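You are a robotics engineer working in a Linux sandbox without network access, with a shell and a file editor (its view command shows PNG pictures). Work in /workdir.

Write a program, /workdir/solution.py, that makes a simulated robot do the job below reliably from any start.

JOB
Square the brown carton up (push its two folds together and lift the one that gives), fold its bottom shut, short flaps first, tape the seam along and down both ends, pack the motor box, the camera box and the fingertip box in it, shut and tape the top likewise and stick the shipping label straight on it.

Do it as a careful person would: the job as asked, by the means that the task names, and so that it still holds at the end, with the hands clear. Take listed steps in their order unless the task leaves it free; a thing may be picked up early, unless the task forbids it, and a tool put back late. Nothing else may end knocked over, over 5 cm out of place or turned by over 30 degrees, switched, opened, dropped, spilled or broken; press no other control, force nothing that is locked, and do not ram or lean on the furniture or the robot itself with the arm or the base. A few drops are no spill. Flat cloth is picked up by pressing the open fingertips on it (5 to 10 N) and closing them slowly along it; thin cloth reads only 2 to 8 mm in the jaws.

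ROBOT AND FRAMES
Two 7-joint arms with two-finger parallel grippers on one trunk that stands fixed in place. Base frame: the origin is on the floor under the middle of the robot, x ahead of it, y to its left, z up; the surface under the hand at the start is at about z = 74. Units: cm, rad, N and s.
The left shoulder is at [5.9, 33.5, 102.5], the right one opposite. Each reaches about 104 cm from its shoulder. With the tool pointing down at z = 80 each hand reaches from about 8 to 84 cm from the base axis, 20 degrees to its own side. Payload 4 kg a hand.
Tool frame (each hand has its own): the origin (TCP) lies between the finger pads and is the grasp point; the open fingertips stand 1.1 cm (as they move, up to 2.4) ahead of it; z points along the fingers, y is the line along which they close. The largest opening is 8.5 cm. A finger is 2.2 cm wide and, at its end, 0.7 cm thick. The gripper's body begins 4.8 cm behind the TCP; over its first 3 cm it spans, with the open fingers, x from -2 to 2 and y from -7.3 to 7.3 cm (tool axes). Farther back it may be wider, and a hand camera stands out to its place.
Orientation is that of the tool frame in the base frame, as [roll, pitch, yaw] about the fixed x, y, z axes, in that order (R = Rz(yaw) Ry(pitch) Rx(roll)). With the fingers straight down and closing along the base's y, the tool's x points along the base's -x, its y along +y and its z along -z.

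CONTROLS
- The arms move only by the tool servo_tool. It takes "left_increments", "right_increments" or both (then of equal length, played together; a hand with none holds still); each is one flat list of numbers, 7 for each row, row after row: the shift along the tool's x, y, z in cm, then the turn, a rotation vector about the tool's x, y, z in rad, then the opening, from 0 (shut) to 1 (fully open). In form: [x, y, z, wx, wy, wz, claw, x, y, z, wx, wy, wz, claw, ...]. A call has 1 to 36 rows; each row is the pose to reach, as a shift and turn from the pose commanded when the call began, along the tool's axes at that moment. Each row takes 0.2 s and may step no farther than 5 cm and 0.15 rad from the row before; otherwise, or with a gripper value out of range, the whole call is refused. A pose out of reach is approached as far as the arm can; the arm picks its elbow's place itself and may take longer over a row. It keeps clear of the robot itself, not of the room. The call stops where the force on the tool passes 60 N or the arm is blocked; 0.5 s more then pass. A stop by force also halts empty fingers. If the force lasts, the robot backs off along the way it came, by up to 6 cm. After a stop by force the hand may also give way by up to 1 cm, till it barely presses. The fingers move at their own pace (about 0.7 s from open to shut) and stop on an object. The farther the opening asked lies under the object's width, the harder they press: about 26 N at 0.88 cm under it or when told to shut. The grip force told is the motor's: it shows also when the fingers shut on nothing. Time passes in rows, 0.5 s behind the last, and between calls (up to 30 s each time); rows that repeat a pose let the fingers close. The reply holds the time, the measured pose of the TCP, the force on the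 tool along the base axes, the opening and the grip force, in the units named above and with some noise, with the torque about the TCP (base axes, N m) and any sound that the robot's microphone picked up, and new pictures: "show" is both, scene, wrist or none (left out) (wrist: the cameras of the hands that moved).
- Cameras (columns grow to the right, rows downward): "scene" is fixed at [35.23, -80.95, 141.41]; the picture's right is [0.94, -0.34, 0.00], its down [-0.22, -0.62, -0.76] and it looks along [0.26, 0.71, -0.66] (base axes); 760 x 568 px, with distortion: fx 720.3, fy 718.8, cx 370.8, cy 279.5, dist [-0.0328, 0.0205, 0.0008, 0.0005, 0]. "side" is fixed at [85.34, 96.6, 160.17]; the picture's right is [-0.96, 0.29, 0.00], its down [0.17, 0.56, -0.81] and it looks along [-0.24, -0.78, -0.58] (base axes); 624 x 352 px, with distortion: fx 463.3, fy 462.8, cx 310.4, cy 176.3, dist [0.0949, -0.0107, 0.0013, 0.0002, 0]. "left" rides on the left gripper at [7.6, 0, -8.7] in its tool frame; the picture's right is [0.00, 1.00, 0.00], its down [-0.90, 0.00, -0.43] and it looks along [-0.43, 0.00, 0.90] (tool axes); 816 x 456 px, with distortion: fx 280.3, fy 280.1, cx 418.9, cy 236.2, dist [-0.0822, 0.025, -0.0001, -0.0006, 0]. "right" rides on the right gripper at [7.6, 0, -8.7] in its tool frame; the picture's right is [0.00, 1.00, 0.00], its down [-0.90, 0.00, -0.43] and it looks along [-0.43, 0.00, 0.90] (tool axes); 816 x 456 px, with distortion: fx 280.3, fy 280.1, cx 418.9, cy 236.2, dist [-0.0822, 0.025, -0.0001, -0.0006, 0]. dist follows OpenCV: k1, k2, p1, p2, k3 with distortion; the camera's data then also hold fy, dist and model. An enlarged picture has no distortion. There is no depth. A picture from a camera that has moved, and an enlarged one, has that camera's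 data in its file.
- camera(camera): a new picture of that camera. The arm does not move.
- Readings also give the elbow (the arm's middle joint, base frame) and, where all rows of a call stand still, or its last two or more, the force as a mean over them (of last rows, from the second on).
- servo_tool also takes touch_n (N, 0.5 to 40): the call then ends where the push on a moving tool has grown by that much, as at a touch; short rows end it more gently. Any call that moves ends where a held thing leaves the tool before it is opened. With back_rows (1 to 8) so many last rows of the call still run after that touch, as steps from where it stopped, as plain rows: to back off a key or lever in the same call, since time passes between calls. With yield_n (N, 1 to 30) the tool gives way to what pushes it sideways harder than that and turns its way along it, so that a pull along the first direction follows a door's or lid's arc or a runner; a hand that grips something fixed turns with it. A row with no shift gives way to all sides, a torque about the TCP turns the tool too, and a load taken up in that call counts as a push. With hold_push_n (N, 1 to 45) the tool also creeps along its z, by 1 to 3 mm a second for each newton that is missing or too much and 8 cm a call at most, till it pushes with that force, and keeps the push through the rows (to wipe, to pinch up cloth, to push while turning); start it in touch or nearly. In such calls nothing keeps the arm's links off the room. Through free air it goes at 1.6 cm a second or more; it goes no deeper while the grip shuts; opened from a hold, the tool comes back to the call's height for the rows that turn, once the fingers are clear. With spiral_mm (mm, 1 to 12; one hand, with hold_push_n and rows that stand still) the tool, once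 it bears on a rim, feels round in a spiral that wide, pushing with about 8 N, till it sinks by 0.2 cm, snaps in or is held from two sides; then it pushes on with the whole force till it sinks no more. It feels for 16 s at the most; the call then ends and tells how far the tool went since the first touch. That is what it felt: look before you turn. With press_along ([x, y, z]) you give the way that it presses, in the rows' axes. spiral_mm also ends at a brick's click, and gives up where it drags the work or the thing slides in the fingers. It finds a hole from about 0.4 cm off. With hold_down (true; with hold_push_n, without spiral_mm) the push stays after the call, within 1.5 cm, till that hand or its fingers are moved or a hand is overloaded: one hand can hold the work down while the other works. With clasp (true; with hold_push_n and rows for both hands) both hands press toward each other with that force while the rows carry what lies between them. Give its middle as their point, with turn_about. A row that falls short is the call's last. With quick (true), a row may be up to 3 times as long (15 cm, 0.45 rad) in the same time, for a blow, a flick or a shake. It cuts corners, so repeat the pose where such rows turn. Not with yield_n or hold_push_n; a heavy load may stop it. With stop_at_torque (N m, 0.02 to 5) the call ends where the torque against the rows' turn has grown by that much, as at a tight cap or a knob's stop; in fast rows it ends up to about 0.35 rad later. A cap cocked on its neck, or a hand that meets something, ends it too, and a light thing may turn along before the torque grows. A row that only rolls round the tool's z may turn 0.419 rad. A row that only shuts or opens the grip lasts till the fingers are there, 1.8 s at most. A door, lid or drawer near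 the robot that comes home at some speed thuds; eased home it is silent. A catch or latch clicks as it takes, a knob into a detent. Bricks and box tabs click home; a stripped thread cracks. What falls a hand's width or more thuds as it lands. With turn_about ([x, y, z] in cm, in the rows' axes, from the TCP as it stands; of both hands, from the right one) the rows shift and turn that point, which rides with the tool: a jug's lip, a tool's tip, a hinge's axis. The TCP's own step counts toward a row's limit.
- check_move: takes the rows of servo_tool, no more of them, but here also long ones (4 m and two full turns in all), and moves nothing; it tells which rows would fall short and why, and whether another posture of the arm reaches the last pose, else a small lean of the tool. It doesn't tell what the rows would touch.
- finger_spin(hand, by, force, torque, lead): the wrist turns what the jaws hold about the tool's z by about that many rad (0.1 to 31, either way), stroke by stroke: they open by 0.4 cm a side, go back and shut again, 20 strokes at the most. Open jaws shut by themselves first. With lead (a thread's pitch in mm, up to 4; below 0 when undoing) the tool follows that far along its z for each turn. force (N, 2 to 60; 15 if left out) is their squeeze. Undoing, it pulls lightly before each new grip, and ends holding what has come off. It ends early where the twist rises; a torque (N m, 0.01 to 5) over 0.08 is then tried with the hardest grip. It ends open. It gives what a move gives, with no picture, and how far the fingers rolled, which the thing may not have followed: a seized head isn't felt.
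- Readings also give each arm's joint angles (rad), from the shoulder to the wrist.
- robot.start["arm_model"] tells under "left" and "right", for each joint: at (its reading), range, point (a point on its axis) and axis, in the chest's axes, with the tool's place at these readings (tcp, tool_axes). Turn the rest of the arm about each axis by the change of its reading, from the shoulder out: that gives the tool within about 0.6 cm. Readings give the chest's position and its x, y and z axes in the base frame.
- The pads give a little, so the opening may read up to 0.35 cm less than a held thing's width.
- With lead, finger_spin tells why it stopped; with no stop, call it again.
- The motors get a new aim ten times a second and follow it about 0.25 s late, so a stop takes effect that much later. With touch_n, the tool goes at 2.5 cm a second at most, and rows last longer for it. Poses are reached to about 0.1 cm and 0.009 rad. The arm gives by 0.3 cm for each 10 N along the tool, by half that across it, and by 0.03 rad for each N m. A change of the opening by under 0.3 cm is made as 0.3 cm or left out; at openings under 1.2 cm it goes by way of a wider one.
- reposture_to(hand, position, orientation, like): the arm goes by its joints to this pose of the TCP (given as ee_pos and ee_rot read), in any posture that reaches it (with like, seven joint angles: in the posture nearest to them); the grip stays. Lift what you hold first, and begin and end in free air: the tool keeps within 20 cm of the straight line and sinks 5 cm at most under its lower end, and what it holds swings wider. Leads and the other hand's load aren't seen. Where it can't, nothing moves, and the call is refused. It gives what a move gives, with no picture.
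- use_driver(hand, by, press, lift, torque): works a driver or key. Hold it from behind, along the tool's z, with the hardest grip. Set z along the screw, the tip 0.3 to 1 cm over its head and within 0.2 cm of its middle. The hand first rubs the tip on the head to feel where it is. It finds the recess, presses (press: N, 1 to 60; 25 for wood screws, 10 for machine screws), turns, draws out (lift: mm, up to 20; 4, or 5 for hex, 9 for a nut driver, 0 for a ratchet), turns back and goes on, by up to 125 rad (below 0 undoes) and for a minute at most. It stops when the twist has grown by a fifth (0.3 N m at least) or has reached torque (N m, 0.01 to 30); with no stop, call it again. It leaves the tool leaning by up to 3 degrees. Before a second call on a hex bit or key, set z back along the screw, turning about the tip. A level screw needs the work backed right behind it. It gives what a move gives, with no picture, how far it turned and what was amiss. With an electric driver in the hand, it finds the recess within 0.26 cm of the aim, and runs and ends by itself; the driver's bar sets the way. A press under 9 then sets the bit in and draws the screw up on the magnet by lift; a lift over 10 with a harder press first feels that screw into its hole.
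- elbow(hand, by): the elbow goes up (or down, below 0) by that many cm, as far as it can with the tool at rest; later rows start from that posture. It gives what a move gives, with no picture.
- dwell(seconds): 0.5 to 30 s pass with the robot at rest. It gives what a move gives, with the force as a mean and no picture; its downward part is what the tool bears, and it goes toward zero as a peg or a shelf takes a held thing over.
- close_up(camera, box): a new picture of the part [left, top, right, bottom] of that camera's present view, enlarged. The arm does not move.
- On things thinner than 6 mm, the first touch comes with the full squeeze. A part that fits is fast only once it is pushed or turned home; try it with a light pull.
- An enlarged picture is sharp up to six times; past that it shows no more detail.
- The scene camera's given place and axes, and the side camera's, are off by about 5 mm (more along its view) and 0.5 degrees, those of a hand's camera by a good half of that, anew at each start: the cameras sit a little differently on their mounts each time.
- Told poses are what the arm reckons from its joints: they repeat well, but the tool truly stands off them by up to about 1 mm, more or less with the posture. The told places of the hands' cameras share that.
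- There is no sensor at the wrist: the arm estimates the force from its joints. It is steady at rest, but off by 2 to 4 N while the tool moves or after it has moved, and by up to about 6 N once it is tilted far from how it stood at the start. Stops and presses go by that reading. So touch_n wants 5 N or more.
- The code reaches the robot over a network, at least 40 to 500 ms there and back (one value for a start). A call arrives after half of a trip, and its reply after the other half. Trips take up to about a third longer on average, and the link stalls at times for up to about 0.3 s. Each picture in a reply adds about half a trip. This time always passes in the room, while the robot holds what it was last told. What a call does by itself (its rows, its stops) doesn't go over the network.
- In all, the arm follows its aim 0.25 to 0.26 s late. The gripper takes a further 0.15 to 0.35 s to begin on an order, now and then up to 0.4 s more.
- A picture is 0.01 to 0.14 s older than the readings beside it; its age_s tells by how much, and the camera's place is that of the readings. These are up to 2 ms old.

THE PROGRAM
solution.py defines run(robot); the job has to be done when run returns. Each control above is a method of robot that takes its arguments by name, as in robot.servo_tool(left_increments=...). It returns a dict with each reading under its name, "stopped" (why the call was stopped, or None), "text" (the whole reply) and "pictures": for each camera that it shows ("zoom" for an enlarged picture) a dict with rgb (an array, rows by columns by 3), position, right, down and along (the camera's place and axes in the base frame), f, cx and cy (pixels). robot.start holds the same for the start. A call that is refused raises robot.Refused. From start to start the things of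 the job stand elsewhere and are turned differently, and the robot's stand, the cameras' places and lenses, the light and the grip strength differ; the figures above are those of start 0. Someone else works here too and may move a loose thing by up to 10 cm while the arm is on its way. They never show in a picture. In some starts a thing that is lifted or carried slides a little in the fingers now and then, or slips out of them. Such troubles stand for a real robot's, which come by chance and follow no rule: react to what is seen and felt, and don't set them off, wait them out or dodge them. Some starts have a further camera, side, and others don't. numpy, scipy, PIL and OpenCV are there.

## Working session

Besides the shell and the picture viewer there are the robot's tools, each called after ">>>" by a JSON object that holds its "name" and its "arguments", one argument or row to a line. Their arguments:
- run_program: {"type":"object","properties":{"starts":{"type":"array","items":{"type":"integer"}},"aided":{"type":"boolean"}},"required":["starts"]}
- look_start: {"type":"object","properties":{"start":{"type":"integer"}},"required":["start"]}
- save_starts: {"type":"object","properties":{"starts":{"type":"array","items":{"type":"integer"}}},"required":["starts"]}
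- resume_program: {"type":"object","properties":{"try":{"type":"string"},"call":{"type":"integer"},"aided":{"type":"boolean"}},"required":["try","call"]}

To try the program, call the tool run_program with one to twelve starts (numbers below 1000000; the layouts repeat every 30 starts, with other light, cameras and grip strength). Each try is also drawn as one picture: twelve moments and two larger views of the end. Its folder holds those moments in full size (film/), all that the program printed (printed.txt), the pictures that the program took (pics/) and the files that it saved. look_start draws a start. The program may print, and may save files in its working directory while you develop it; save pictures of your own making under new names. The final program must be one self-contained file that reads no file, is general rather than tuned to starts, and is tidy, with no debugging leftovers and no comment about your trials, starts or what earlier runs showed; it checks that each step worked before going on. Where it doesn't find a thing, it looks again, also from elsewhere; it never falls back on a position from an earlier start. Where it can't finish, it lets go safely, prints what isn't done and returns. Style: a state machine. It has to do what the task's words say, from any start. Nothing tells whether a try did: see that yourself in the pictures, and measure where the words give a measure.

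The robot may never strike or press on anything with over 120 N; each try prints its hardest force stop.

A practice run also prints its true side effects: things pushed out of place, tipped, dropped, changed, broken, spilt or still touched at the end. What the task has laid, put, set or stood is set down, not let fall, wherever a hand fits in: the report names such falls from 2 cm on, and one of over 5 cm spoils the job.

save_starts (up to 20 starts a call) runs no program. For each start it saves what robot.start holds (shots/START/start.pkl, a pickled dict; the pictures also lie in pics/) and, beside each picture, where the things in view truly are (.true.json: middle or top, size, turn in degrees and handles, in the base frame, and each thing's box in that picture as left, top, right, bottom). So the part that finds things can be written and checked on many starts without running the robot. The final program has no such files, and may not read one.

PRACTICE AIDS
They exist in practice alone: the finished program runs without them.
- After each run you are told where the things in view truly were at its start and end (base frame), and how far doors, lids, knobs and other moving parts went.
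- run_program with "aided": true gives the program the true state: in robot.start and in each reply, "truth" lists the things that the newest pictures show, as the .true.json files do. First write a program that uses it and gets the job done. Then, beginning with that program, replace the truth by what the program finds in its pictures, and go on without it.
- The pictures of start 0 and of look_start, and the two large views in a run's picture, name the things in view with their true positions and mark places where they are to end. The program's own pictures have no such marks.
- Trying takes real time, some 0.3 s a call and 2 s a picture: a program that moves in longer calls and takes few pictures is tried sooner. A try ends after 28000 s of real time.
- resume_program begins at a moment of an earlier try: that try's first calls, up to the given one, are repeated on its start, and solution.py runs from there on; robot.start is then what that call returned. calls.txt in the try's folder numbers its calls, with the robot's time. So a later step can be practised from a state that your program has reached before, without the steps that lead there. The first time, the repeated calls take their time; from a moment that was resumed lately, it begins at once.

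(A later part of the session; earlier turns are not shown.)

```bash
cd /workdir && cat parts/a_base.py parts/b_arm.py
```

```text
"""Erects a flat carton, tapes its bottom, packs three boxes, tapes its top and labels it.

Lengths are in cm, angles in degrees unless they are joint angles, forces in N. The carton's own axes
are u (along the seam, to the robot's left) and v (across the seam, away from the robot).
"""
from collections import Counter, namedtuple
from functools import partial
from itertools import combinations, product

import cv2
import numpy as np
from scipy.optimize import least_squares
from scipy.spatial.transform import Rotation

X, Y, Z = np.eye(3)
HANDS = ("left", "right")
SIDE = {"left": 1, "right": -1}
OTHER = {"left": "right", "right": "left"}
TABLE = 74.0
STROKE = 8.5

# The carton: half sizes to the creases, and the length of a flap.
HALF_U, HALF_V, HALF_WALL, FLAP, BOARD = 11.2, 9.25, 5.05, 9.2, 0.4
SHORT_HINGE, SHUT_TOP, LONG_HALF, SHORT_HALF, FLAT = 4.6, 5.25, 10.3, 8.6, 3.0
BOXES = {"motor box": (8.0, 4.5, 4.0), "camera box": (6.5, 5.0, 3.5), "fingertip box": (9.0, 4.0, 3.0)}
BOX_COLOUR = {"motor box": "blue", "camera box": "red", "fingertip box": "orange"}
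LABEL_LENGTH, LABEL_WIDTH, FEEDER_TOP = 11.4, 9.1, 81.5
# The tape gun's own axes: x from the handle to the roller, y towards the roll, z up as it lies.
GUN_LEVEL = 76.9
ROLL, ROLLER = (3.65, 1.0), np.array([14.15, -5.05, 0.0])


class Trouble(Exception):
    """A step did not work out."""


# ---------------------------------------------------------------------------------------------- geometry

Pose = namedtuple("Pose", "p R opening")
Block = namedtuple("Block", "centre R half")


def sin(degrees):
    return np.sin(np.radians(degrees))


def cos(degrees):
    return np.cos(np.radians(degrees))


def unit(vector):
    return np.asarray(vector, float) / np.linalg.norm(vector)


def rot(axis, degrees):
    return Rotation.from_rotvec(unit(axis) * np.radians(degrees)).as_matrix()


def yawed(degrees):
    c, s = cos(degrees), sin(degrees)
    return np.array([[c, -s, 0], [s, c, 0], [0, 0, 1.0]])


def wrap(degrees, period=360):
    return (degrees + period / 2) % period - period / 2


def turn_between(first, second):
    return Rotation.from_matrix(second @ first.T).as_rotvec()


def aimed(fingers, camera):
    """The orientation with the fingers along one direction and the camera towards the other."""
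    z = unit(fingers)
    x = unit(camera - z * (camera @ z))
    return np.stack([x, np.cross(z, x), z], 1)


def leaning(out, degrees, camera=1):
    """A hand that leans from upright towards `out`, with its camera on that side (1) or opposite (-1)."""
    return aimed(-Z * cos(degrees) - out * sin(degrees), (out * cos(degrees) - Z * sin(degrees)) * camera)


def finger_reach(opening):
    """How far the fingertips stand ahead of the TCP."""
    return np.interp(opening, [0, 0.25, 0.5, 0.75, 1], [2.4, 2.35, 2.15, 1.75, 1.1])


def tips_at(point, R, opening=0.0, short=0.0):
    """The pose that puts the fingertips, or a place `short` behind them, at a point."""
    return Pose(point - R[:, 2] * (finger_reach(opening) - short), R, opening)


def shifted(pose, by):
    return pose._replace(p=pose.p + by)


def opened(pose, opening):
    return pose._replace(opening=opening)


def steps_between(first, second, cm, rad):
    return max(1, int(np.ceil(max(np.linalg.norm(second.p - first.p) / cm,
                                  np.linalg.norm(turn_between(first.R, second.R)) / rad) - 1e-6)))


def between(first, second, count):
    """`count` even steps that lead from one pose to the next."""
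    turn = turn_between(first.R, second.R)
    return [Pose(first.p + (second.p - first.p) * k, Rotation.from_rotvec(turn * k).as_matrix() @ first.R,
                 second.opening) for k in np.arange(1, count + 1) / count]


def densified(path, cm=5.0, rad=0.25):
    return path[:1] + [pose for a, b in zip(path, path[1:]) for pose in between(a, b, steps_between(a, b, cm, rad))]


def block(centre, R, size):
    return Block(np.asarray(centre, float), R, np.asarray(size, float) / 2)


CORNER_SIGNS = np.array(list(product((-1, 1), repeat=3)))


def corners(solid):
    return solid.centre + (CORNER_SIGNS * solid.half) @ solid.R.T


def gap_to_blocks(balls, blocks):
    """The least gap between balls (..., n, 4: centre and radius) and blocks."""
    gap = np.full(balls.shape[:-2], 99.0)
    for solid in blocks:
        out = np.abs((balls[..., :3] - solid.centre) @ solid.R) - solid.half
        distance = np.linalg.norm(np.maximum(out, 0), axis=-1) + np.minimum(out.max(-1), 0)
        gap = np.minimum(gap, (distance - balls[..., 3]).min(-1))
    return gap


def gap_to_balls(balls, others):
    a, b = balls[..., :3], others[..., :3]
    squares = (a ** 2).sum(-1)[..., :, None] + (b ** 2).sum(-1)[..., None, :] - 2 * a @ np.swapaxes(b, -1, -2)
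    return ((np.sqrt(np.maximum(squares, 0)) - others[..., None, :, 3]).min(-1) - balls[..., 3]).min(-1)




# -------------------------------------------------------------------------------------------------- arms

# Balls that cover a hand, in tool axes: x, y when shut, y when open, z when shut, z when open, radius.
FINGER_BALLS = [(x, s * 0.45, s * 4.7, z, z - 1.3, 0.6) for s in (1, -1) for z in (1.85, 0.7, -0.5) for x in (0.55, -0.55)]
HAND_BALLS = np.array(
    FINGER_BALLS
    + [(0, s * shut, s * wide, z, z_wide, r) for s in (1, -1) for shut, wide, z, z_wide, r in (
        (1.3, 5.6, -2.3, -3.0, 1.3), (3.1, 6.1, -4.2, -4.4, 1.4), (4.9, 5.9, -6.2, -6.2, 1.5), (4.6, 5.4, -8.3, -8.3, 1.7),
        (1.6, 1.6, -6.9, -6.9, 2.2))]
    + [(x, y, y, z, z, r) for x, y, z, r in (
        (0, 0, -11.5, 3.9), (0, 0, -15, 3.9), (0, 0, -19, 3.9), (0, 0, -23, 4.1), (0, 0, -27, 4.6), (0, 0, -31, 5.2),
        (-4.1, 1, -9.2, 1.6), (-4.1, -1, -9.2, 1.6), (-4.1, 1, -10.8, 1.6), (-4.1, -1, -10.8, 1.6),
        (8.05, 0, -9.65, 2.1), (5, 0, -11, 1.5), (5.6, 2.7, -14.9, 2.3), (5.6, 0, -14.9, 2.3), (5.6, -2.7, -14.9, 2.3))])
FINGERS = len(FINGER_BALLS)
WRIST = 31.0
NO_LOAD = np.zeros((0, 4))
SWIVELS = np.arange(-80, 81, 20)

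Plan = namedtuple("Plan", "cost index path postures balls")


def hand_balls(p, R, opening, load=NO_LOAD):
    """The balls of hands at poses given as arrays, followed by those of what they hold."""
    x, y_shut, y_open, z_shut, z_open, radius = HAND_BALLS.T
    opening = np.asarray(opening, float)[..., None]
    drawn_in = (finger_reach(0) - finger_reach(opening)) / (finger_reach(0) - finger_reach(1))
    local = np.stack(np.broadcast_arrays(x, y_shut + (y_open - y_shut) * opening, z_shut + (z_open - z_shut) * drawn_in, radius), -1)
    local = np.concatenate([local, np.broadcast_to(load, local.shape[:-2] + load.shape)], -2)
    centres = local[..., :3] @ np.swapaxes(R, -1, -2) + p[..., None, :]
    return np.concatenate([centres, np.broadcast_to(local[..., 3:], centres.shape[:-1] + (1,))], -1)


def crowding(gap, wanted):
    """The cost of a gap that is smaller than wanted; it grows steeply towards contact."""
    return np.maximum(wanted - gap, 0) * 2.0 / wanted + np.maximum(0.8 - gap, 0) * 8


class Arm:
    """Kinematics of one arm, for many postures at a time."""

    def __init__(self, model, chest, chest_axes):
        self.zero, (self.low, self.high) = np.array(model["at"]), np.array(model["range"]).T
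        self.points = np.array(model["point"]) @ chest_axes + chest
        self.axes = np.array([unit(axis) for axis in model["axis"]]) @ chest_axes
        self.tcp = np.array(model["tcp"]) @ chest_axes + chest
        self.tool = Rotation.from_matrix((np.array(model["tool_axes"]) @ chest_axes).T).as_matrix()
        self.cross = [np.cross(np.eye(3), axis) for axis in self.axes]
        self.shoulder = self.points[1]
        _, (self.upright,), (points,), (axes,) = self.forward(np.zeros((1, 7)))
        self.signs, self.lengths = np.sign(axes[:, 1] + axes[:, 2]), np.diff(points[[1, 3, 5], 2])
        self.column = np.array([[*(self.shoulder - Z * drop), 6.5] for drop in (0, 8, 16, 24)])

    def forward(self, q):
        R, shift, points, axes = np.broadcast_to(np.eye(3), (len(q), 3, 3)), 0, [], []
        for point, axis, K, angle in zip(self.points, self.axes, self.cross, (q - self.zero).T[:, :, None, None]):
            points.append(R @ point + shift)
            axes.append(R @ axis)
            R = R @ (np.eye(3) + np.sin(angle) * K + (1 - np.cos(angle)) * (K @ K))
            shift = points[-1] - R @ point
        return R @ self.tcp + shift, R @ self.tool, np.stack(points, 1), np.stack(axes, 1)

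    def solve(self, p, R, q, rounds):
        """Leads postures to poses by least joint motion, away from the limits; also tells which arrive."""
        for done in range(rounds + 1):
            tcp, tool, points, axes = self.forward(q)
            error = np.c_[(p - tcp) / 30, Rotation.from_matrix(R @ tool.transpose(0, 2, 1)).as_rotvec()]
            size = np.linalg.norm(error, axis=1, keepdims=True)
            if done == rounds:
                return q, size[:, 0] < 0.008
            J = np.concatenate([np.cross(axes, tcp[:, None] - points) / 30, axes], 2)
            inverse = J @ np.linalg.inv(J.transpose(0, 2, 1) @ J + 1e-3 * np.eye(6))
            pull = -0.08 * ((2 * q - self.low - self.high) / (self.high - self.low)) ** 5
            wanted = error * np.minimum(1, 0.4 / np.maximum(size, 1e-9)) - np.einsum("nij,ni->nj", J, pull)
            q = np.clip(q + pull + np.einsum("nij,nj->ni", inverse, wanted), self.low, self.high)

    def guesses(self, p, R):
        """Rough postures (poses, 4 * swivels, 7) for poses, with the elbow swung by each of SWIVELS from straight up."""
        upper, lower = self.lengths
        span = (p - R[:, :, 2] * WRIST - self.shoulder)[:, None]
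        length = np.linalg.norm(span, axis=-1, keepdims=True)
        along = span / length
        aside = np.cross(along, Z) / np.maximum(np.linalg.norm(along[..., :2], axis=-1, keepdims=True), 1e-6)
        out = np.cross(aside, along) * cos(SWIVELS)[:, None] + aside * sin(SWIVELS)[:, None]
        rise = np.arccos(np.clip((upper ** 2 + length ** 2 - lower ** 2) / (2 * upper * length), -1, 1))
        bend = np.arccos(np.clip((length ** 2 - upper ** 2 - lower ** 2) / (2 * upper * lower), -1, 1))

        def link(angle):
            x, z = along * np.sin(angle) - out * np.cos(angle), along * np.cos(angle) + out * np.sin(angle)
            return np.stack([x, np.cross(z, x), z], -1)

        def both_ways(M):
            angles = np.stack([np.arctan2(M[..., 1, 2], M[..., 0, 2]), np.arccos(np.clip(M[..., 2, 2], -1, 1)),
                               np.arctan2(M[..., 2, 1], -M[..., 2, 0])], -1)
            return angles, wrap(angles * [1, -1, 1] + [np.pi, 0, np.pi], 2 * np.pi)

        wrists = both_ways(np.swapaxes(link(rise - bend), -1, -2) @ (R @ self.upright.T)[:, None])
        return np.concatenate([np.concatenate([shoulder, bend + 0 * out[..., :1], wrist], -1)
                               for shoulder in both_ways(link(rise)) for wrist in wrists], 1) * self.signs

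    def follow(self, p, R, chosen, present):
        """The different ways to follow the chosen ones of some paths: each way's path number and its postures."""
        q = self.guesses(p[chosen, 0], R[chosen, 0])
        index, q = np.repeat(chosen, q.shape[1]), q.reshape(-1, 7)
        keep = ((q > self.low) & (q < self.high)).all(1) & (np.abs(q[:, 0]) < 1.9) & (q[:, 1] > -0.8)
        index, q = np.r_[index[keep], chosen], np.vstack([q[keep], self.solve(p[chosen, 0], R[chosen, 0], np.tile(present, (len(chosen), 1)), 12)[0]])
        q, arrived = self.solve(p[index, 0], R[index, 0], q, 4)
        index, postures = index[arrived], q[arrived][:, None]
        for step in range(1, p.shape[1]):
            if len(index):
                q, arrived = self.solve(p[index, step], R[index, step], postures[:, -1], 4)
                index, postures = index[arrived], np.concatenate([postures, q[:, None]], 1)[arrived]
        return index, postures

    def balls(self, q, opening, load=NO_LOAD):
        """The balls of the hand, its load, the forearm and the upper arm."""
        tcp, tool, points, _ = self.forward(q.reshape(-1, 7))
        shares = np.linspace(0.2, 1, 5)[:, None]
        wrist, elbow, shoulder = (points[:, joint, None] for joint in (5, 3, 1))
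        links = np.concatenate([wrist + (elbow - wrist) * shares, elbow + (shoulder - elbow) * shares], 1)
        balls = np.concatenate([hand_balls(tcp, tool, np.broadcast_to(opening, q.shape[:-1]).ravel(), load),
                                np.concatenate([links, np.full(links.shape[:2] + (1,), 5.4)], 2)], 1)
        return balls.reshape(q.shape[:-1] + balls.shape[1:])

    def strain(self, q):
        """The cost of postures near a joint limit, with a straight wrist, or with the elbow low."""
        margin = np.minimum(q - self.low, self.high - q).min(-1)
        return (np.maximum(0.35 - margin, 0) * 8 + np.maximum(0.1 - margin, 0) * 40
                + np.maximum(0.3 - np.abs(q[..., 5]), 0) * 4 + np.maximum(q[..., 1] - 1.5, 0) * 3)


class Rig:
    """Moves the two arms: plans postures for paths, travels between them and plays the paths."""

    def __init__(self, robot):
        self.robot, self.reading, self.sounds = robot, robot.start, []
        chest = np.array(self.reading["chest position"], float), np.array(self.reading["chest axes"], float)
        self.arms = {hand: Arm(robot.start["arm_model"][hand], *chest) for hand in HANDS}
        self.aim = {hand: self.pose(hand) for hand in HANDS}
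        self.load = dict.fromkeys(HANDS, NO_LOAD)

    def note(self, reply):
        if "left_ee_pos" in reply:
            self.reading = reply
        self.sounds += [line for line in reply.get("text", "").split("\n") if line.startswith("heard")]
        return reply

    def width(self, hand):
        return self.reading[hand + "_gripper_width"]

    def force(self, hand):
        return np.array(self.reading[hand + "_force"], float)

    def posture(self, hand):
        return np.array(self.reading[hand + "_joint angles"], float)

    def pose(self, hand):
        return Pose(np.array(self.reading[hand + "_ee_pos"], float), Rotation.from_euler("xyz", self.reading[hand + "_ee_rot"]).as_matrix(),
                    float(np.clip(self.width(hand) / STROKE, 0, 1)))

    def balls(self, hand, load=NO_LOAD):
        return self.arms[hand].balls(self.posture(hand), self.pose(hand).opening, load)

    def resync(self, hand):
        self.aim[hand] = opened(self.pose(hand), self.aim[hand].opening)

    def move(self, paths, cm=4.0, rad=0.14, rest=0, **options):
        """Plays paths of equally many poses, {hand: poses}, together. Returns why it ended early, or None."""
        rows = {hand: [self.aim[hand]] for hand in paths}
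        for poses in zip(*paths.values()):
            count = max(steps_between(rows[hand][-1], pose, cm, rad) for hand, pose in zip(paths, poses))
            for hand, pose in zip(paths, poses):
                rows[hand] += between(rows[hand][-1], pose, count)
        rows = {hand: poses[1:] + poses[-1:] * rest for hand, poses in rows.items()}
        for first in range(0, len(next(iter(rows.values()))), 36):
            part = {hand: poses[first:first + 36] for hand, poses in rows.items()}
            increments = {hand + "_increments": self.increments(self.aim[hand], poses) for hand, poses in part.items()}
            stopped = self.note(self.robot.servo_tool(**increments, **options))["stopped"]
            for hand, poses in part.items():
                self.aim[hand], pose = poses[-1], self.pose(hand)
                give = 0.6 + 0.1 * np.linalg.norm(self.force(hand))
                if not stopped and steps_between(pose, poses[-1], give, 0.06 + give / 15) > 1:
                    stopped = f"the {hand} hand fell short"
            if stopped:
                for hand in HANDS:
                    self.resync(hand)
                return stopped
        return None

    @staticmethod
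    def increments(start, poses):
        return [float(value) for pose in poses for value in (
            *(pose.p - start.p) @ start.R, *turn_between(start.R, pose.R) @ start.R, np.clip(pose.opening, 0, 1))]

    def play(self, paths, **options):
        """Like move, for paths that must be played to their end."""
        stopped = self.move(paths, **options)
        if stopped:
            raise Trouble(stopped)

    def release(self, paths, **options):
        """Like play, for hands that let go of something, which is reported as a stop."""
        for _ in range(2):
            stopped = self.move(paths, **options)
            if not stopped or "left the tool" not in stopped:
                break
        if stopped:
            raise Trouble(stopped)

    def wait(self, seconds):
        self.note(self.robot.dwell(seconds=seconds))

    def grip(self, hand, opening):
        self.move({hand: [opened(self.aim[hand], opening)]}, rest=2)
        return self.width(hand)

    # Planning

    def room(self, hand, balls, blocks):
        """The gap between an arm and the blocks, the table, and the two columns."""
        gap = np.minimum(gap_to_blocks(balls, blocks), (balls[..., FINGERS:, 2] - balls[..., FINGERS:, 3]).min(-1) - TABLE + 0.8)
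        gap = np.minimum(gap, gap_to_balls(balls[..., FINGERS:, :], self.arms[OTHER[hand]].column) - 1.5)
        return np.minimum(gap, gap_to_balls(balls[..., FINGERS:-10, :], self.arms[hand].column) - 1.5)

    def rate(self, hand, options, blocks, load=NO_LOAD, beside=None, tried=24):
        """Plans for options (cost, path) with equally many poses: one for each posture that can follow, best first.

        beside holds balls that the other arm takes up meanwhile.
        """
        arm = self.arms[hand]
        dense = [path[:1] + [pose for a, b in zip(path, path[1:]) for pose in between(a, b, 3)] for _, path in options]
        p, R, opening = (np.array([[pose[field] for pose in path] for path in dense], float) for field in range(3))
        costs = np.array([cost for cost, _ in options], float)
        reach = np.linalg.norm(p - R[..., 2] * WRIST - arm.shoulder, axis=-1)
        rough = (costs + crowding(gap_to_blocks(hand_balls(p, R, opening), blocks).min(1), 3)
                 + np.maximum(reach.max(1) - 70, 0) + np.maximum(27 - reach.min(1), 0))
        if beside is not None:
            rough += crowding(gap_to_balls(hand_balls(p[:, -1], R[:, -1], opening[:, -1]), beside), 3)
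        index, postures = arm.follow(p, R, np.argsort(rough)[:tried], self.posture(hand))
        if not len(index):
            return []
        balls = arm.balls(postures, opening[index], load)
        gap = self.room(hand, balls, blocks).min(1)
        if beside is not None:
            gap = np.minimum(gap, np.min([gap_to_balls(balls[:, step], beside) for step in range(0, balls.shape[1], 3)], 0) - 0.3)
        total = costs[index] + crowding(gap, 3) + arm.strain(postures).max(1) + 0.06 * np.abs(postures[:, 0] - self.posture(hand)).sum(1)
        return [Plan(total[k], index[k], options[index[k]][1], postures[k], balls[k]) for k in np.argsort(total) if gap[k] > 0]

    def plan(self, hand, options, blocks, **more):
        plans = self.rate(hand, options, blocks, **more)
        if not plans:
            raise Trouble(f"the {hand} arm has no way to do it")
        return plans[0]

    @staticmethod
    def pair(plans):
        """The best two plans, one for each hand, that keep the arms apart when they are played together."""
        least, best = np.inf, None
        for right in varied(plans["right"]):
            lefts = [left for left in plans["left"][:150] if left.cost + right.cost < least]
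            if lefts:
                gaps = gap_to_balls(np.array([left.balls[::-2] for left in lefts]), right.balls[::-2]).min(1)
                costs = [left.cost for left in lefts] + crowding(gaps - 1, 4) + np.where(gaps > 0.3, 0, np.inf)
                if costs.min() + right.cost < least:
                    least, best = costs.min() + right.cost, {"left": lefts[costs.argmin()]._replace(cost=costs.min()), "right": right}
        if best is None:
            raise Trouble("the two arms have no way to do it")
        return best

    def plan_both(self, options, blocks, **more):
        return self.pair({hand: self.rate(hand, options[hand], blocks, self.load[hand], **more) for hand in HANDS})

    # Travelling

    def route(self, hand, goal, blocks):
        """Postures that lead by straight joint motions to a goal posture, well clear of everything; or None."""
        arm, start, other = self.arms[hand], self.posture(hand), self.balls(OTHER[hand], self.load[OTHER[hand]])

        def gaps(postures):
            balls = arm.balls(postures, self.pose(hand).opening, self.load[hand])
            return np.minimum(self.room(hand, balls, blocks), gap_to_balls(balls[..., FINGERS::2, :], other[FINGERS::2]) - 1.5)

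        least = min(2.0, gaps(np.array([start, goal])).min() - 0.3)
        shares = np.linspace(0, 1, 12)[:, None]
        random = np.random.default_rng(0)
        ends = arm.forward(np.array([start, goal]))
        for spread, count in ((0, 1), (0.1, 40), (0.3, 100), (0.6, 200)):
            vias = start + (goal - start) * np.array([[1 / 3], [2 / 3]]) + np.zeros((count, 1, 1))
            if spread:
                vias = start + (goal - start) * np.sort(random.uniform(-0.1, 1.1, (count, 2, 1)), 1)
                vias += random.normal(size=(count, 1, 7)) * spread + random.normal(size=(count, 2, 7)) * spread / 3
                for k, height in enumerate((6, 12, 20)):
                    vias[k] = arm.solve(ends[0] + Z * height, ends[1], np.array([start, goal]), 8)[0]
            stops = np.concatenate([np.tile(start, (count, 1, 1)), np.clip(vias, arm.low + 0.1, arm.high - 0.1), np.tile(goal, (count, 1, 1))], 1)
            legs = np.diff(stops, axis=1)
            gap = gaps(stops[:, :3, None] + legs[:, :, None] * shares).reshape(count, -1)
            cost = np.abs(legs).max(2).sum(1) + 2 * np.maximum(4 - gap, 0).mean(1) + 1000 * (gap.min(1) < least)
            if cost.min() < 1000:
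                return list(stops[cost.argmin()]) if spread else [start, goal]
        return None

    def swing(self, hand, start, goal, depth=0):
        """One straight joint motion, in pieces where the tool would bow too far for a single call."""
        tcp, tool, _, _ = self.arms[hand].forward(np.linspace(start, goal, 9))
        bow = np.linalg.norm(tcp - np.linspace(tcp[0], tcp[-1], 9), axis=1).max()
        if depth >= 3 or (bow < 16 and tcp[:, 2].min() > min(tcp[0, 2], tcp[-1, 2]) - 3.5):
            try:
                stopped = self.note(self.robot.reposture_to(hand=hand, position=tcp[-1].tolist(), like=goal.tolist(),
                                                            orientation=Rotation.from_matrix(tool[-1]).as_euler("xyz").tolist()))["stopped"]
                self.resync(hand)
                if stopped:
                    raise Trouble(stopped)
                return
            except self.robot.Refused as refusal:
                if depth >= 3:
                    raise Trouble(str(refusal))
        self.swing(hand, start, (start + goal) / 2, depth + 1)
        self.swing(hand, (start + goal) / 2, goal, depth + 1)

    def travel(self, hand, plan, blocks):
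        """Brings a hand to the start of its plan; False if the way is barred."""
        stops = self.route(hand, plan.postures[0], blocks)
        for start, goal in zip(stops or [], (stops or [])[1:]):
            if np.abs(goal - start).max() > 0.02:
                self.swing(hand, start, goal)
        return stops is not None

    def park(self, hand, blocks):
        """Takes an arm out of the other's way, to its own side."""
        options = [(0, [Pose(np.array([x, SIDE[hand] * 46.0, 112]), aimed(-Z, yawed(turn) @ X), self.aim[hand].opening)])
                   for x in (36, 42) for turn in range(0, 360, 90)]
        if not self.travel(hand, self.plan(hand, options, blocks, load=self.load[hand]), blocks):
            raise Trouble(f"the {hand} arm cannot get out of the way")

    def begin(self, plans, blocks, settle=True):
        """Brings the hands to the starts of their plans, {hand: plan}; an arm that is in the way yields."""
        def hindered(hand):
            needed = plans[hand].balls[:1] if len(plans) > 1 else plans[hand].balls
            return gap_to_balls(needed, self.balls(OTHER[hand], self.load[OTHER[hand]])).min() < 4

        waiting = sorted(plans, key=hindered)
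        for hand in waiting:
            yields = hand == waiting[0]
            if yields and hindered(hand) or not self.travel(hand, plans[hand], blocks):
                if yields:
                    self.park(OTHER[hand], blocks)
                if not self.travel(hand, plans[hand], blocks):
                    raise Trouble(f"the {hand} arm finds no way there")
        if settle:
            self.play({hand: plan.path[:1] for hand, plan in plans.items()})


def varied(plans, each=4, most=12):
    """The best plans, with only a few postures for each option."""
    counts, kept = {}, []
    for plan in plans:
        counts[plan.index] = counts.get(plan.index, 0) + 1
        if counts[plan.index] <= each:
            kept.append(plan)
    return kept[:most]


def cost_of(*planners):
    """The summed cost of the plans that some functions make, each as a dict; endless if one finds no way."""
    try:
        return sum(plan.cost for planner in planners for plan in planner().values())
    except Trouble:
        return np.inf


def best_place(places, rough, cost_at, tries, good):
    """The least cost of some places and its row. They are tried by their rough costs, till one is good enough."""
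    rough, spurned, best = np.array(rough), np.zeros(len(places)), (np.inf, None)
    for _ in range(tries):
        row = (rough + spurned).argmin()
        if rough[row] + good / 2 > best[0]:
            break
        cost = cost_at(places[row])
        best = min(best, (rough[row] + cost, row), key=lambda pair: pair[0])
        if cost < good:
            break
        spurned += 2 * np.exp(-(((places - places[row]) / [4, 5, 8, 3][:places.shape[1]]) ** 2).sum(1))
        spurned[row] = np.inf
    return best
```

```bash
cd /workdir && cat parts/c_vision.py parts/d_things.py
```

```text
# ------------------------------------------------------------------------------------------------ vision

TABLE_COLOUR = np.array([103.5, 123.0, 150.0])


def ramp(value, low, high):
    return np.clip((value - low) / (high - low), 0, 1)


class View:
    """An undistorted picture of a hand camera, with per-pixel evidence for the colours of the job's things."""

    def __init__(self, picture, robot_balls):
        self.K = np.array([[picture["f"], 0, picture["cx"]], [0, picture.get("fy", picture["f"]), picture["cy"]], [0, 0, 1]])
        self.rgb = cv2.undistort(np.ascontiguousarray(picture["rgb"]), self.K, np.array(picture.get("dist", np.zeros(5)), float))
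        self.told = np.array(picture["position"], float), np.stack([picture[k] for k in ("right", "down", "along")], 1)
        self.robot_balls = robot_balls
        self.calibrate(np.zeros(6), np.ones(3))

    def place(self, mount):
        """Takes the camera's offset on its mount: a shift and a turn, in its own axes."""
        position, axes = self.told
        self.position, self.axes = position + axes @ mount[:3], axes @ Rotation.from_rotvec(mount[3:]).as_matrix()

    def calibrate(self, mount, gain):
        self.place(mount)
        self.gain, self.maps = gain, {}

    def project(self, points):
        local = (points - self.position) @ self.axes
        return local[:, :2] / np.maximum(local[:, 2:], 1.5) * self.K[[0, 1], [0, 1]] + self.K[:2, 2]

    def rays(self, pixels):
        flat = (np.asarray(pixels, float) - self.K[:2, 2]) / self.K[[0, 1], [0, 1]]
        rays = np.c_[flat, np.ones(len(flat))] @ self.axes.T
        return rays / np.linalg.norm(rays, axis=1, keepdims=True)

    def on_level(self, pixels, level):
        rays = self.rays(pixels)
        return self.position + rays * (level - self.position[2]) / np.minimum(rays[:, 2:], -1e-3)

    def free(self):
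        """1 where no part of the robot is in the way."""
        if "free" not in self.maps:
            free = np.ones(self.rgb.shape[:2], np.uint8)
            for ball in self.robot_balls:
                ray = ball[:3] - self.position
                if ray @ self.axes[:, 2] > ball[3] + 1:
                    rim = aimed(ray, np.array([0.6, 0.48, 0.64]))[:, :2] @ np.array([cos(np.arange(0, 360, 30)), sin(np.arange(0, 360, 30))])
                    outline = self.project(ball[:3] + rim.T * (ball[3] * 1.15 + 0.25))
                    cv2.fillConvexPoly(free, np.clip(outline, -3000, 3000).astype(np.int32), 0)
            self.maps["free"] = free
        return self.maps["free"]

    def colour(self, names):
        """How well each pixel fits one of some named colours, from 0 to 1; grey never counts more than half."""
        if "white" not in self.maps:
            r, g, b = cv2.split(cv2.GaussianBlur(self.rgb.astype(np.float32), (0, 0), 0.7) * self.gain.astype(np.float32) + 5)
            rg, gb = np.log(r / g), np.log(g / b)
            warm = ramp(rg + gb, 0.18, 0.34) * ramp(rg, 0.06, 0.13)
            red = ramp(r - g, 22, 42) * ramp(rg - 2 * gb, -0.08, 0.05)
            orange = np.maximum(ramp(r - b, 85, 105) * ramp(rg, 0.18, 0.25), ramp(rg, 0.33, 0.4)) * ramp(gb, 0.12, 0.22) * (1 - red)
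            blue = np.maximum(ramp(b - g, 34, 44), ramp(gb, -0.27, -0.34) * ramp(b - g, 18, 26))
            self.maps.update(
                red=red, orange=orange, brown=warm * (1 - red) * (1 - orange) * ramp(gb, 0.9, 0.7), blue=blue,
                white=ramp(np.minimum(np.minimum(r, g), b), 125, 160) * ramp(np.abs(rg + gb), 0.24, 0.14),
                table=ramp(rg + gb, -0.16, -0.26) * (1 - blue), grey=0.5 * ramp(np.abs(rg + gb), 0.2, 0.12), warmth=rg + gb)
        if names not in self.maps:
            self.maps[names] = np.minimum(sum(self.maps[name] for name in names.split()), 1)
        return self.maps[names]

    def sample(self, image, points, hiding=()):
        """The values of a map at points in space; NaN where they are out of sight."""
        pixels = self.project(points).astype(np.float32)
        pixels[(points - self.position) @ self.axes[:, 2] < 2] = -9
        padded = np.pad(pixels, ((0, -len(pixels) % 256), (0, 0))).reshape(-1, 256, 2)
        masked = np.where(self.unhidden(hiding), image, np.nan).astype(np.float32)
        return cv2.remap(masked, padded, None, cv2.INTER_LINEAR, borderValue=np.nan).ravel()[:len(points)]

    def painted(self, parts, window):
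        """An image of a window (left, top, right, bottom) with each part's number, from 1 on, where it shows."""
        image = np.zeros((window[3] - window[1], window[2] - window[0]), np.uint8)
        for number, outlines in enumerate(parts, 1):
            for outline in outlines:
                cv2.fillConvexPoly(image, cv2.convexHull((np.clip(outline - window[:2], -3000, 3000) * 16).astype(np.int32)), number, shift=4)
        return image

    def outlines(self, solids):
        """The pixels of the corners of those convex solids (n, corners, 3) that lie ahead."""
        ahead = ((solids - self.position) @ self.axes[:, 2]).max(1) > 2
        return self.project(solids.reshape(-1, 3)).reshape(len(solids), -1, 2)[ahead]

    def unhidden(self, blocks):
        """1 where neither the robot nor one of the blocks is in the picture."""
        if not blocks:
            return self.free()
        solids = np.array([corners(solid) for solid in blocks])
        return self.free() * (self.painted([self.outlines(solids)], np.array([0, 0, *self.rgb.shape[1::-1]])) == 0)


def colour_gain(views):
    """The gains that give the bench, the bluest large surface, its usual colour in a camera's pictures."""
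    pixels = np.vstack([cv2.blur(view.rgb, (5, 5))[::4, ::4].reshape(-1, 3) for view in views]) + 1.0
    pixels = pixels[pixels.max(1) > 45]
    blueness = np.log(pixels[:, 2] / pixels[:, 0])
    return TABLE_COLOUR / np.median(pixels[np.abs(blueness - np.percentile(blueness, 90)) < 0.08], 0)


def find_mounts(views):
    """Each hand camera's offset on its mount, from features seen in several pictures; views is {hand: views}."""
    detector, matcher = cv2.SIFT_create(contrastThreshold=0.015, enable_precise_upscale=True), cv2.BFMatcher()
    seen = [(HANDS.index(hand), view, *detector.detectAndCompute(cv2.cvtColor(view.rgb, cv2.COLOR_RGB2GRAY), view.free()))
            for hand in HANDS for view in views[hand]]
    pairs = []
    for first, second in combinations([item for item in seen if len(item[2]) > 1], 2):
        matches = [best for best, rival in matcher.knnMatch(first[3], second[3], 2) if best.distance < 0.8 * rival.distance]
        if matches and np.linalg.norm(first[1].position - second[1].position) > 5:
            pairs.append([(first[0], first[1], np.array([first[2][match.queryIdx].pt for match in matches])),
                          (second[0], second[1], np.array([second[2][match.trainIdx].pt for match in matches]))])

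    def crossings(mounts, pair):
        for camera, view, _ in pair:
            view.place(mounts[6 * camera:6 * camera + 6])
        (a, along_a), (b, along_b) = ((view.position, view.rays(pixels)) for _, view, pixels in pair)
        normal = np.cross(along_a, along_b)
        size = np.maximum(np.linalg.norm(normal, axis=1), 1e-6)
        depth = np.einsum("ij,ij->i", np.cross(b - a, along_b), normal) / size ** 2
        return normal @ (b - a) / size, a + along_a * depth[:, None]

    def misses(mounts):
        prior = mounts / np.tile([0.3] * 3 + [0.005] * 3, 2)
        return np.concatenate([crossings(mounts, pair)[0] / 0.15 for pair in pairs] + [prior] * 2)

    mounts = np.zeros(12)
    for tolerance in (1.5, 0.45):
        for pair in pairs:
            miss, point = crossings(mounts, pair)
            good = (np.abs(miss) < tolerance) & (point[:, 2] > TABLE - 2) & (point[:, 2] < TABLE + 28) & (np.abs(point[:, 0] - 50) < 45)
            pair[:] = [(camera, view, pixels[good]) for camera, view, pixels in pair]
        mounts = least_squares(misses, mounts, loss="soft_l1", x_scale=np.tile([1] * 3 + [0.02] * 3, 2)).x
    return {hand: mounts[6 * camera:6 * camera + 6] for camera, hand in enumerate(HANDS)}


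# A shape is a list of parts, painted in their order: (colours, convex solids as an array of corners).
Place = namedtuple("Place", "x y yaw")
GRID = 0.5
GRID_X, GRID_Y = np.arange(10, 95, GRID), np.arange(-95, 55, GRID)


def from_above(views, colours, level, hiding=()):
    """A map of a level over the bench: how well each spot fits the colours, by the views that show it."""
    x, y = np.meshgrid(GRID_X, GRID_Y)
    points = np.c_[x.ravel(), y.ravel(), np.full(x.size, level)]
    samples = np.array([view.sample(view.colour(colours), points, hiding) for view in views])
    return (np.nansum(samples, 0) / (np.isfinite(samples).sum(0) + 0.3)).reshape(x.shape).astype(np.float32)


def search(views, level, patches, yaws, hiding=()):
    """The best score and place of a flat pattern; patches are (colours, weight, outline in the thing's own x, y)."""
    maps = {colours: from_above(views, colours, level, hiding) for colours in {patch[0] for patch in patches}}
    half = int(max(np.linalg.norm(outline, axis=1).max() for _, _, outline in patches) / GRID) + 1
    best = None
    for yaw in yaws:
        score = 0
        for colours, weight, outline in patches:
            kernel = np.zeros((2 * half + 1,) * 2, np.float32)
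            cv2.fillConvexPoly(kernel, ((outline @ yawed(yaw)[:2, :2].T / GRID + half) * 16).astype(np.int32), 1, shift=4)
            score = score + weight * cv2.filter2D(maps[colours], -1, kernel / kernel.sum(), borderType=cv2.BORDER_CONSTANT)
        row, column = np.unravel_index(score.argmax(), score.shape)
        if best is None or score[row, column] > best[0]:
            best = score[row, column], Place(GRID_X[column], GRID_Y[row], float(yaw))
    return best


def rectangle(length, width, x=0.0, y=0.0):
    return np.array([[1, 1], [-1, 1], [-1, -1], [1, -1]]) * [length / 2, width / 2] + [x, y]


def disc(radius, x=0.0, y=0.0):
    angles = np.arange(0, 360, 20)
    return np.c_[x + radius * cos(angles), y + radius * sin(angles)]


def prism(outline, low, high):
    return np.vstack([np.c_[outline, np.full(len(outline), level)] for level in (low, high)])


def placed(shape, origin, R):
    return [(colours, np.asarray(solids) @ R.T + origin) for colours, solids in shape]


class Match:
    """Compares shapes with pictures: a pixel counts for a shape if it has the colour expected, else against it."""

    def __init__(self, views, shape_of, hiding=()):
        self.views, self.shape_of = views, shape_of
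        self.masks, self.weights = [view.unhidden(hiding) for view in views], {}

    def tally(self, state):
        """The sum of the pixels' votes, and the number of pixels that voted."""
        shape, votes, voters = self.shape_of(state), 0.0, 0.0
        for k, view in enumerate(self.views):
            parts = [view.outlines(solids) for _, solids in shape]
            pixels = np.vstack([part.reshape(-1, 2) for part in parts] + [np.zeros((0, 2))])
            if not len(pixels):
                continue
            size = view.rgb.shape[1::-1]
            window = np.r_[np.clip(pixels.min(0) - 1, 0, size), np.clip(pixels.max(0) + 2, 0, size)].astype(int)
            if window[2] > window[0] and window[3] > window[1]:
                image, crop = view.painted(parts, window), np.s_[window[1]:window[3], window[0]:window[2]]
                for number, (colours, _) in enumerate(shape, 1):
                    if (k, colours) not in self.weights:
                        self.weights[k, colours] = ((2 * view.colour(colours) - 1) * self.masks[k]).astype(np.float32)
                    inside = (image == number).view(np.uint8)
                    votes += cv2.mean(self.weights[k, colours][crop], inside)[0] * cv2.countNonZero(inside)
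                    voters += cv2.countNonZero(inside & self.masks[k][crop])
        return votes, voters

    def agreement(self, state):
        """The share of the shape's visible pixels that have the colours expected; 0 if hardly any are visible."""
        votes, voters = self.tally(state)
        return 0.5 + 0.5 * votes / voters if voters > 150 else 0.0

    def fit(self, state, steps, halvings=5, hold=0.0):
        """Climbs from a state to the best one near by; steps is {field: first step}. Leaving costs `hold` votes a step."""
        fields, first = list(steps), np.array(list(steps.values()), float)
        origin = np.array([getattr(state, field) for field in fields], float)

        def moved(by):
            return state._replace(**dict(zip(fields, origin + by * first)))

        def worth(by):
            return self.tally(moved(by))[0] - hold * np.abs(by).sum()

        at = np.zeros(len(fields))
        best = worth(at)
        for size in 0.5 ** np.arange(halvings + 1):
            for _ in range(8):
                before = at
                for step in np.eye(len(fields)) * size:
                    for sign in (1, -1):
                        value = worth(at + sign * step)
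                        if value > best:
                            at, best = at + sign * step, value
                            break
                if at is before:
                    break
                value = worth(2 * at - before)
                if value > best:
                    at, best = 2 * at - before, value
        return moved(at)


# ------------------------------------------------------------------------------------------------ things

class Carton(namedtuple("Carton", "x y yaw roll skew short near far sealed")):
    """The carton on the bench. It rolls about u: 0 lying with its bottom to the robot, 90 bottom up, 270 top up.

    skew is the angle between its walls. short, near and far are the angles, from straight to shut at 90,
    of the flaps at the end being worked on: the bottom, or the top once the bottom is sealed.
    """

    @property
    def u(self):
        return yawed(self.yaw)[:, 1]

    @property
    def v(self):
        return yawed(self.yaw)[:, 0]

    @property
    def centre(self):
        return np.array([self.x, self.y, self.boards()[0][:4, 2].mean()])

    def at(self, u=0.0, v=0.0, up=0.0):
        return self.centre + self.u * u + self.v * v + Z * up

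    def boards(self):
        """Centres, axes and half sizes of the four walls and eight flaps."""
        rise = sin(self.skew)
        half_u, half_v, slant = HALF_U - 0.2 * (1 - rise), HALF_V - 0.15 * (1 - rise), Z * rise - Y * cos(self.skew)
        across = Y * rise + Z * cos(self.skew)
        middles = np.array([-slant * half_v, slant * half_v, Y * half_u, -Y * half_u])
        along, outward = np.array([Y, Y, slant, slant]), np.array([-Z, Z, across, -across])
        worked = np.array([self.far, self.near, self.short, self.short] if self.sealed else [self.near, self.far, self.short, self.short])
        centres, axes = [middles], [np.stack([np.tile(X, (4, 1)), along, outward], 2)]
        halves = [[(HALF_WALL, half + BOARD / 2 * rise, BOARD / 2) for half in (half_u, half_u, half_v, half_v)]]
        for end, angles in ((-X, np.full(4, 90) if self.sealed else worked), (X, worked if self.sealed else np.zeros(4))):
            c, s = cos(angles)[:, None], sin(angles)[:, None]
            flap = end * c - outward * s
            centres.append(middles + end * np.array([[HALF_WALL], [HALF_WALL], [SHORT_HINGE], [SHORT_HINGE]]) + flap * FLAP / 2)
            axes.append(np.stack([flap, along, outward * c + end * s], 2))
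            halves.append([(FLAP / 2, half, BOARD / 2) for half in (LONG_HALF, LONG_HALF, SHORT_HALF, SHORT_HALF)])
        R = yawed(self.yaw) @ rot(Y, self.roll)
        centres, axes, halves = np.vstack(centres) @ R.T, R @ np.vstack(axes), np.vstack(halves)
        lowest = (centres[:, 2] - (np.abs(axes[:, 2]) * halves).sum(1)).min()
        return centres + [self.x, self.y, TABLE - lowest], axes, halves

    def blocks(self):
        return [Block(*board) for board in zip(*self.boards())]

    def solids(self):
        centres, axes, halves = self.boards()
        return centres[:, None] + (CORNER_SIGNS * halves[:, None]) @ axes.transpose(0, 2, 1)

    def bounds(self):
        """One block round all of it."""
        points = self.solids().reshape(-1, 3) @ yawed(self.yaw)
        return block(yawed(self.yaw) @ (points.min(0) + points.max(0)) / 2, yawed(self.yaw), np.ptp(points, axis=0))

    def shape(self):
        return [("brown orange", self.solids())]

    def gaps(self, places, blocks):
        """The least gap to the blocks, and the x nearest to the robot, were it to stand at places (n, 3)."""
        centres, axes, halves = self._replace(x=0, y=0, yaw=0).boards()
        mesh = np.array(list(product((-1, 0, 1), np.linspace(-1, 1, 8), (0,))))
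        points = (centres[:, None] + (mesh * halves[:, None]) @ axes.transpose(0, 2, 1)).reshape(-1, 3)
        points = np.array([points @ yawed(yaw).T + [x, y, 0] for x, y, yaw in places])
        return gap_to_blocks(np.concatenate([points, np.full(points.shape[:2] + (1,), 0.4)], 2), blocks), points[..., 0].min(1)


def frame_of(place, level):
    return np.array([place.x, place.y, level]), yawed(place.yaw)


def box_shape(name):
    colours = BOX_COLOUR[name].replace("orange", "orange brown") + " white grey"
    return [(colours, [CORNER_SIGNS * np.array(BOXES[name]) / 2])]


GUN_SHAPE = [("red", [prism(rectangle(12.8, 2.0, -8.8, -1.75), -1.5, 1.5)]),
             ("orange brown", [prism(disc(5.4, *ROLL), -2.4, 2.4)]),
             ("red", [prism(disc(3.65, *ROLL), 2.4, 2.4)])]
LABEL_SHAPE = [("white grey", [prism(rectangle(LABEL_LENGTH, LABEL_WIDTH), 0, 0)])]

# For each thing on the bench: the height of its own origin, its shape, and the blocks (centre, size) that cover it.
Kind = namedtuple("Kind", "level shape blocks")
KINDS = {name: Kind(TABLE + size[2] / 2, box_shape(name), [((0, 0, 0), size)]) for name, size in BOXES.items()}
KINDS["gun"] = Kind(GUN_LEVEL, GUN_SHAPE, [((*ROLL, 0), (10.4, 10.4, 5.8)), ((-8.8, -1.75, 0), (12.8, 2, 3)), ((12, -3, 0), (7, 6.5, 5.4))])
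KINDS["label"] = Kind(FEEDER_TOP, LABEL_SHAPE, [((0, 0, 0), (LABEL_LENGTH, LABEL_WIDTH, 0.1))])
KINDS["feeder"] = Kind(FEEDER_TOP, None, [((2.9, 0, -3.75), (11.4, 11.8, 7.5))])
KINDS["tape roll"] = Kind(TABLE + 1.25, None, [((0, 0, 0), (10.6, 7, 2.5)), ((0, 0, 0), (7, 10.6, 2.5))])


def blocks_of(name, place):
    origin, R = frame_of(place, KINDS[name].level)
    return [block(origin + R @ np.array(centre), R, size) for centre, size in KINDS[name].blocks]


def spot(name, views, hiding=(), raised=0.0):
    """Searches the bench for a box, the gun or the label, raised above its usual level; None if it is not seen."""
    if name == "gun":
        level, yaws = GUN_LEVEL + 2, range(0, 360, 10)
        patches = [("red", 0.5, disc(3.4, *ROLL)), ("orange brown", 0.6, disc(5.4, *ROLL)), ("red", 0.4, rectangle(12, 2, -8.8, -1.75)),
                   ("red white", -0.3, disc(8, *ROLL))]
    elif name == "label":
        level, yaws = FEEDER_TOP, range(-85, 90, 5)
        patches = [("white", 2.6, rectangle(LABEL_LENGTH, LABEL_WIDTH)), ("white", -2.6, rectangle(LABEL_LENGTH + 5, LABEL_WIDTH + 5))]
    else:
        (length, width, height), colour = BOXES[name], BOX_COLOUR[name]
        level, yaws = TABLE + height, range(0, 180, 10)
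        patches = [(colour, 2, rectangle(length, width)), (colour + " white", 1, rectangle(length, width)),
                   ("white", 1, rectangle(length, 0.35 * width)), (colour + " white", -2.5, rectangle(length + 3, width + 3)),
                   (colour, -1, rectangle(length, 0.35 * width))]
    score, place = search(views, level + raised, patches, yaws, hiding)
    return place if score > 0.5 else None


def find(name, views, hiding=(), raised=0.0):
    """Like spot, with the thing's outline then fitted to the pictures."""
    kind, place = KINDS[name], spot(name, views, hiding, raised)
    if place is None:
        return None
    match = Match(views, lambda at: placed(kind.shape, *frame_of(at, kind.level + raised)), hiding)
    place = match.fit(place, {"x": 0.8, "y": 0.8, "yaw": 6}, 4)
    return place if match.agreement(place) > 0.58 else None


def find_tape_roll(views):
    score, place = search(views, TABLE + 2, [("blue", 2.4, disc(5.6)), ("blue", -1.4, disc(3.4)), ("blue white", -1, disc(8))], [0])
    return place if score > 0.3 else None


def find_flat_carton(views, hiding):
    size = 2 * (HALF_WALL + FLAP), 2 * (HALF_U + HALF_V)
    _, place = search(views, TABLE + 1, [("brown", 1, rectangle(*size))], range(-80, 90, 10), hiding)
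    match = Match(views, Carton.shape, hiding)
    carton = match.fit(Carton(*place, 0, FLAT, 0, 0, 0, False), {"x": 1, "y": 1, "yaw": 4})
    return carton if match.agreement(carton) > 0.85 else None


def find_bench(views):
    """The bench's front edge, and the blocks that stand for the leaflet and for everything round the bench."""
    patches = [("white", 1, rectangle(4, 42, 2)), ("table", 0.5, rectangle(3, 50, -1.5)), ("white", -1, rectangle(3, 50, -1.5)),
               ("table", 0.25, rectangle(4, 5, 2, 23.5)), ("table", 0.25, rectangle(4, 5, 2, -23.5))]
    score, leaflet = search(views, TABLE, patches, range(-21, 22, 3))
    covered = from_above(views, "table", TABLE)[np.abs(GRID_Y - leaflet.y) < 55].mean(0)
    rise = (covered[4:] - covered[:-4])[GRID_X[4:] < leaflet.x - 30]
    if score < 0.6 or rise.max(initial=0) < 0.15:
        return None
    return bench_of(GRID_X[4 + np.argmax(rise > rise.max() / 2)], leaflet)


Bench = namedtuple("Bench", "front blocks")
MAST = block((-4.5, 0, 125), np.eye(3), (7, 7, 110))


def bench_of(front, leaflet):
    """The leaflet and the wall are kept clear of, and so is what stands behind the leaflet's foot or beside the bench."""
    foot, R = frame_of(leaflet, TABLE)
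    low = [((foot[0] + 36, 0), (60, 300)), ((front + 40, foot[1] + 114), (80, 80)), ((front + 40, foot[1] - 92), (80, 80))]
    return Bench(front, [block(foot + R @ [5.4, 0, 13.1], R @ rot(Y, 20), (1.2, 42, 28.4)),
                         block((foot[0] + 52, 0, 120), np.eye(3), (60, 300, 120)), MAST,
                         *(block((*centre, TABLE + 6), np.eye(3), (*size, 13)) for centre, size in low)])


def tape_contrasts(views, carton):
    """How much warmer the seam's line is than the board beside it: down the right end, along the top, down the left end."""
    line = [(-11.45, -3.5), (-11.45, -1.5), *((u, 0.05) for u in (-9, -6, -3, 0, 3, 6, 9)), (11.45, -1.5), (11.45, -3.5)]
    across, contrasts = np.arange(-7, 7.1, 0.25), []
    for u, up in line:
        point = carton.at(u, up=SHUT_TOP + up)
        normal = Z if up > 0 else carton.u * np.sign(u)
        seen = [view.sample(view.colour("warmth"), point + carton.v * across[:, None]) for view in views if unit(view.position - point) @ normal > 0.15]
        found = [np.median(row[np.abs(across) < 1.6]) - np.median(row[np.abs(across) > 4]) for row in seen if np.isfinite(row).all()]
        contrasts.append(max(found, key=abs, default=np.nan))
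    return np.array(contrasts)


def tape_shows(views, carton):
    """Whether the tape shows on both ends and all along the seam; None if the pictures do not tell."""
    contrasts = tape_contrasts(views, carton)
    if (contrasts < 0.17).any():
        return False
    return True if np.isfinite(contrasts[[0, -1]]).all() and np.isnan(contrasts).sum() < 4 else None


def label_on(views, carton):
    """The label's place on the shut carton's top; None if it is not there."""
    top, R = carton.at(up=SHUT_TOP), yawed(carton.yaw)
    match = Match(views, lambda at: placed(LABEL_SHAPE, *frame_of(at, top[2])))
    label = match.fit(Place(*carton.at(v=3.6)[:2], carton.yaw + 90), {"x": 1.5, "y": 1.5, "yaw": 10})
    inside = np.abs((frame_of(label, 0)[0] - top) @ R)[:2] < [HALF_V - LABEL_WIDTH / 2 + 0.5, HALF_U - LABEL_LENGTH / 2]
    return label if inside.all() and match.agreement(label) > 0.8 else None
```

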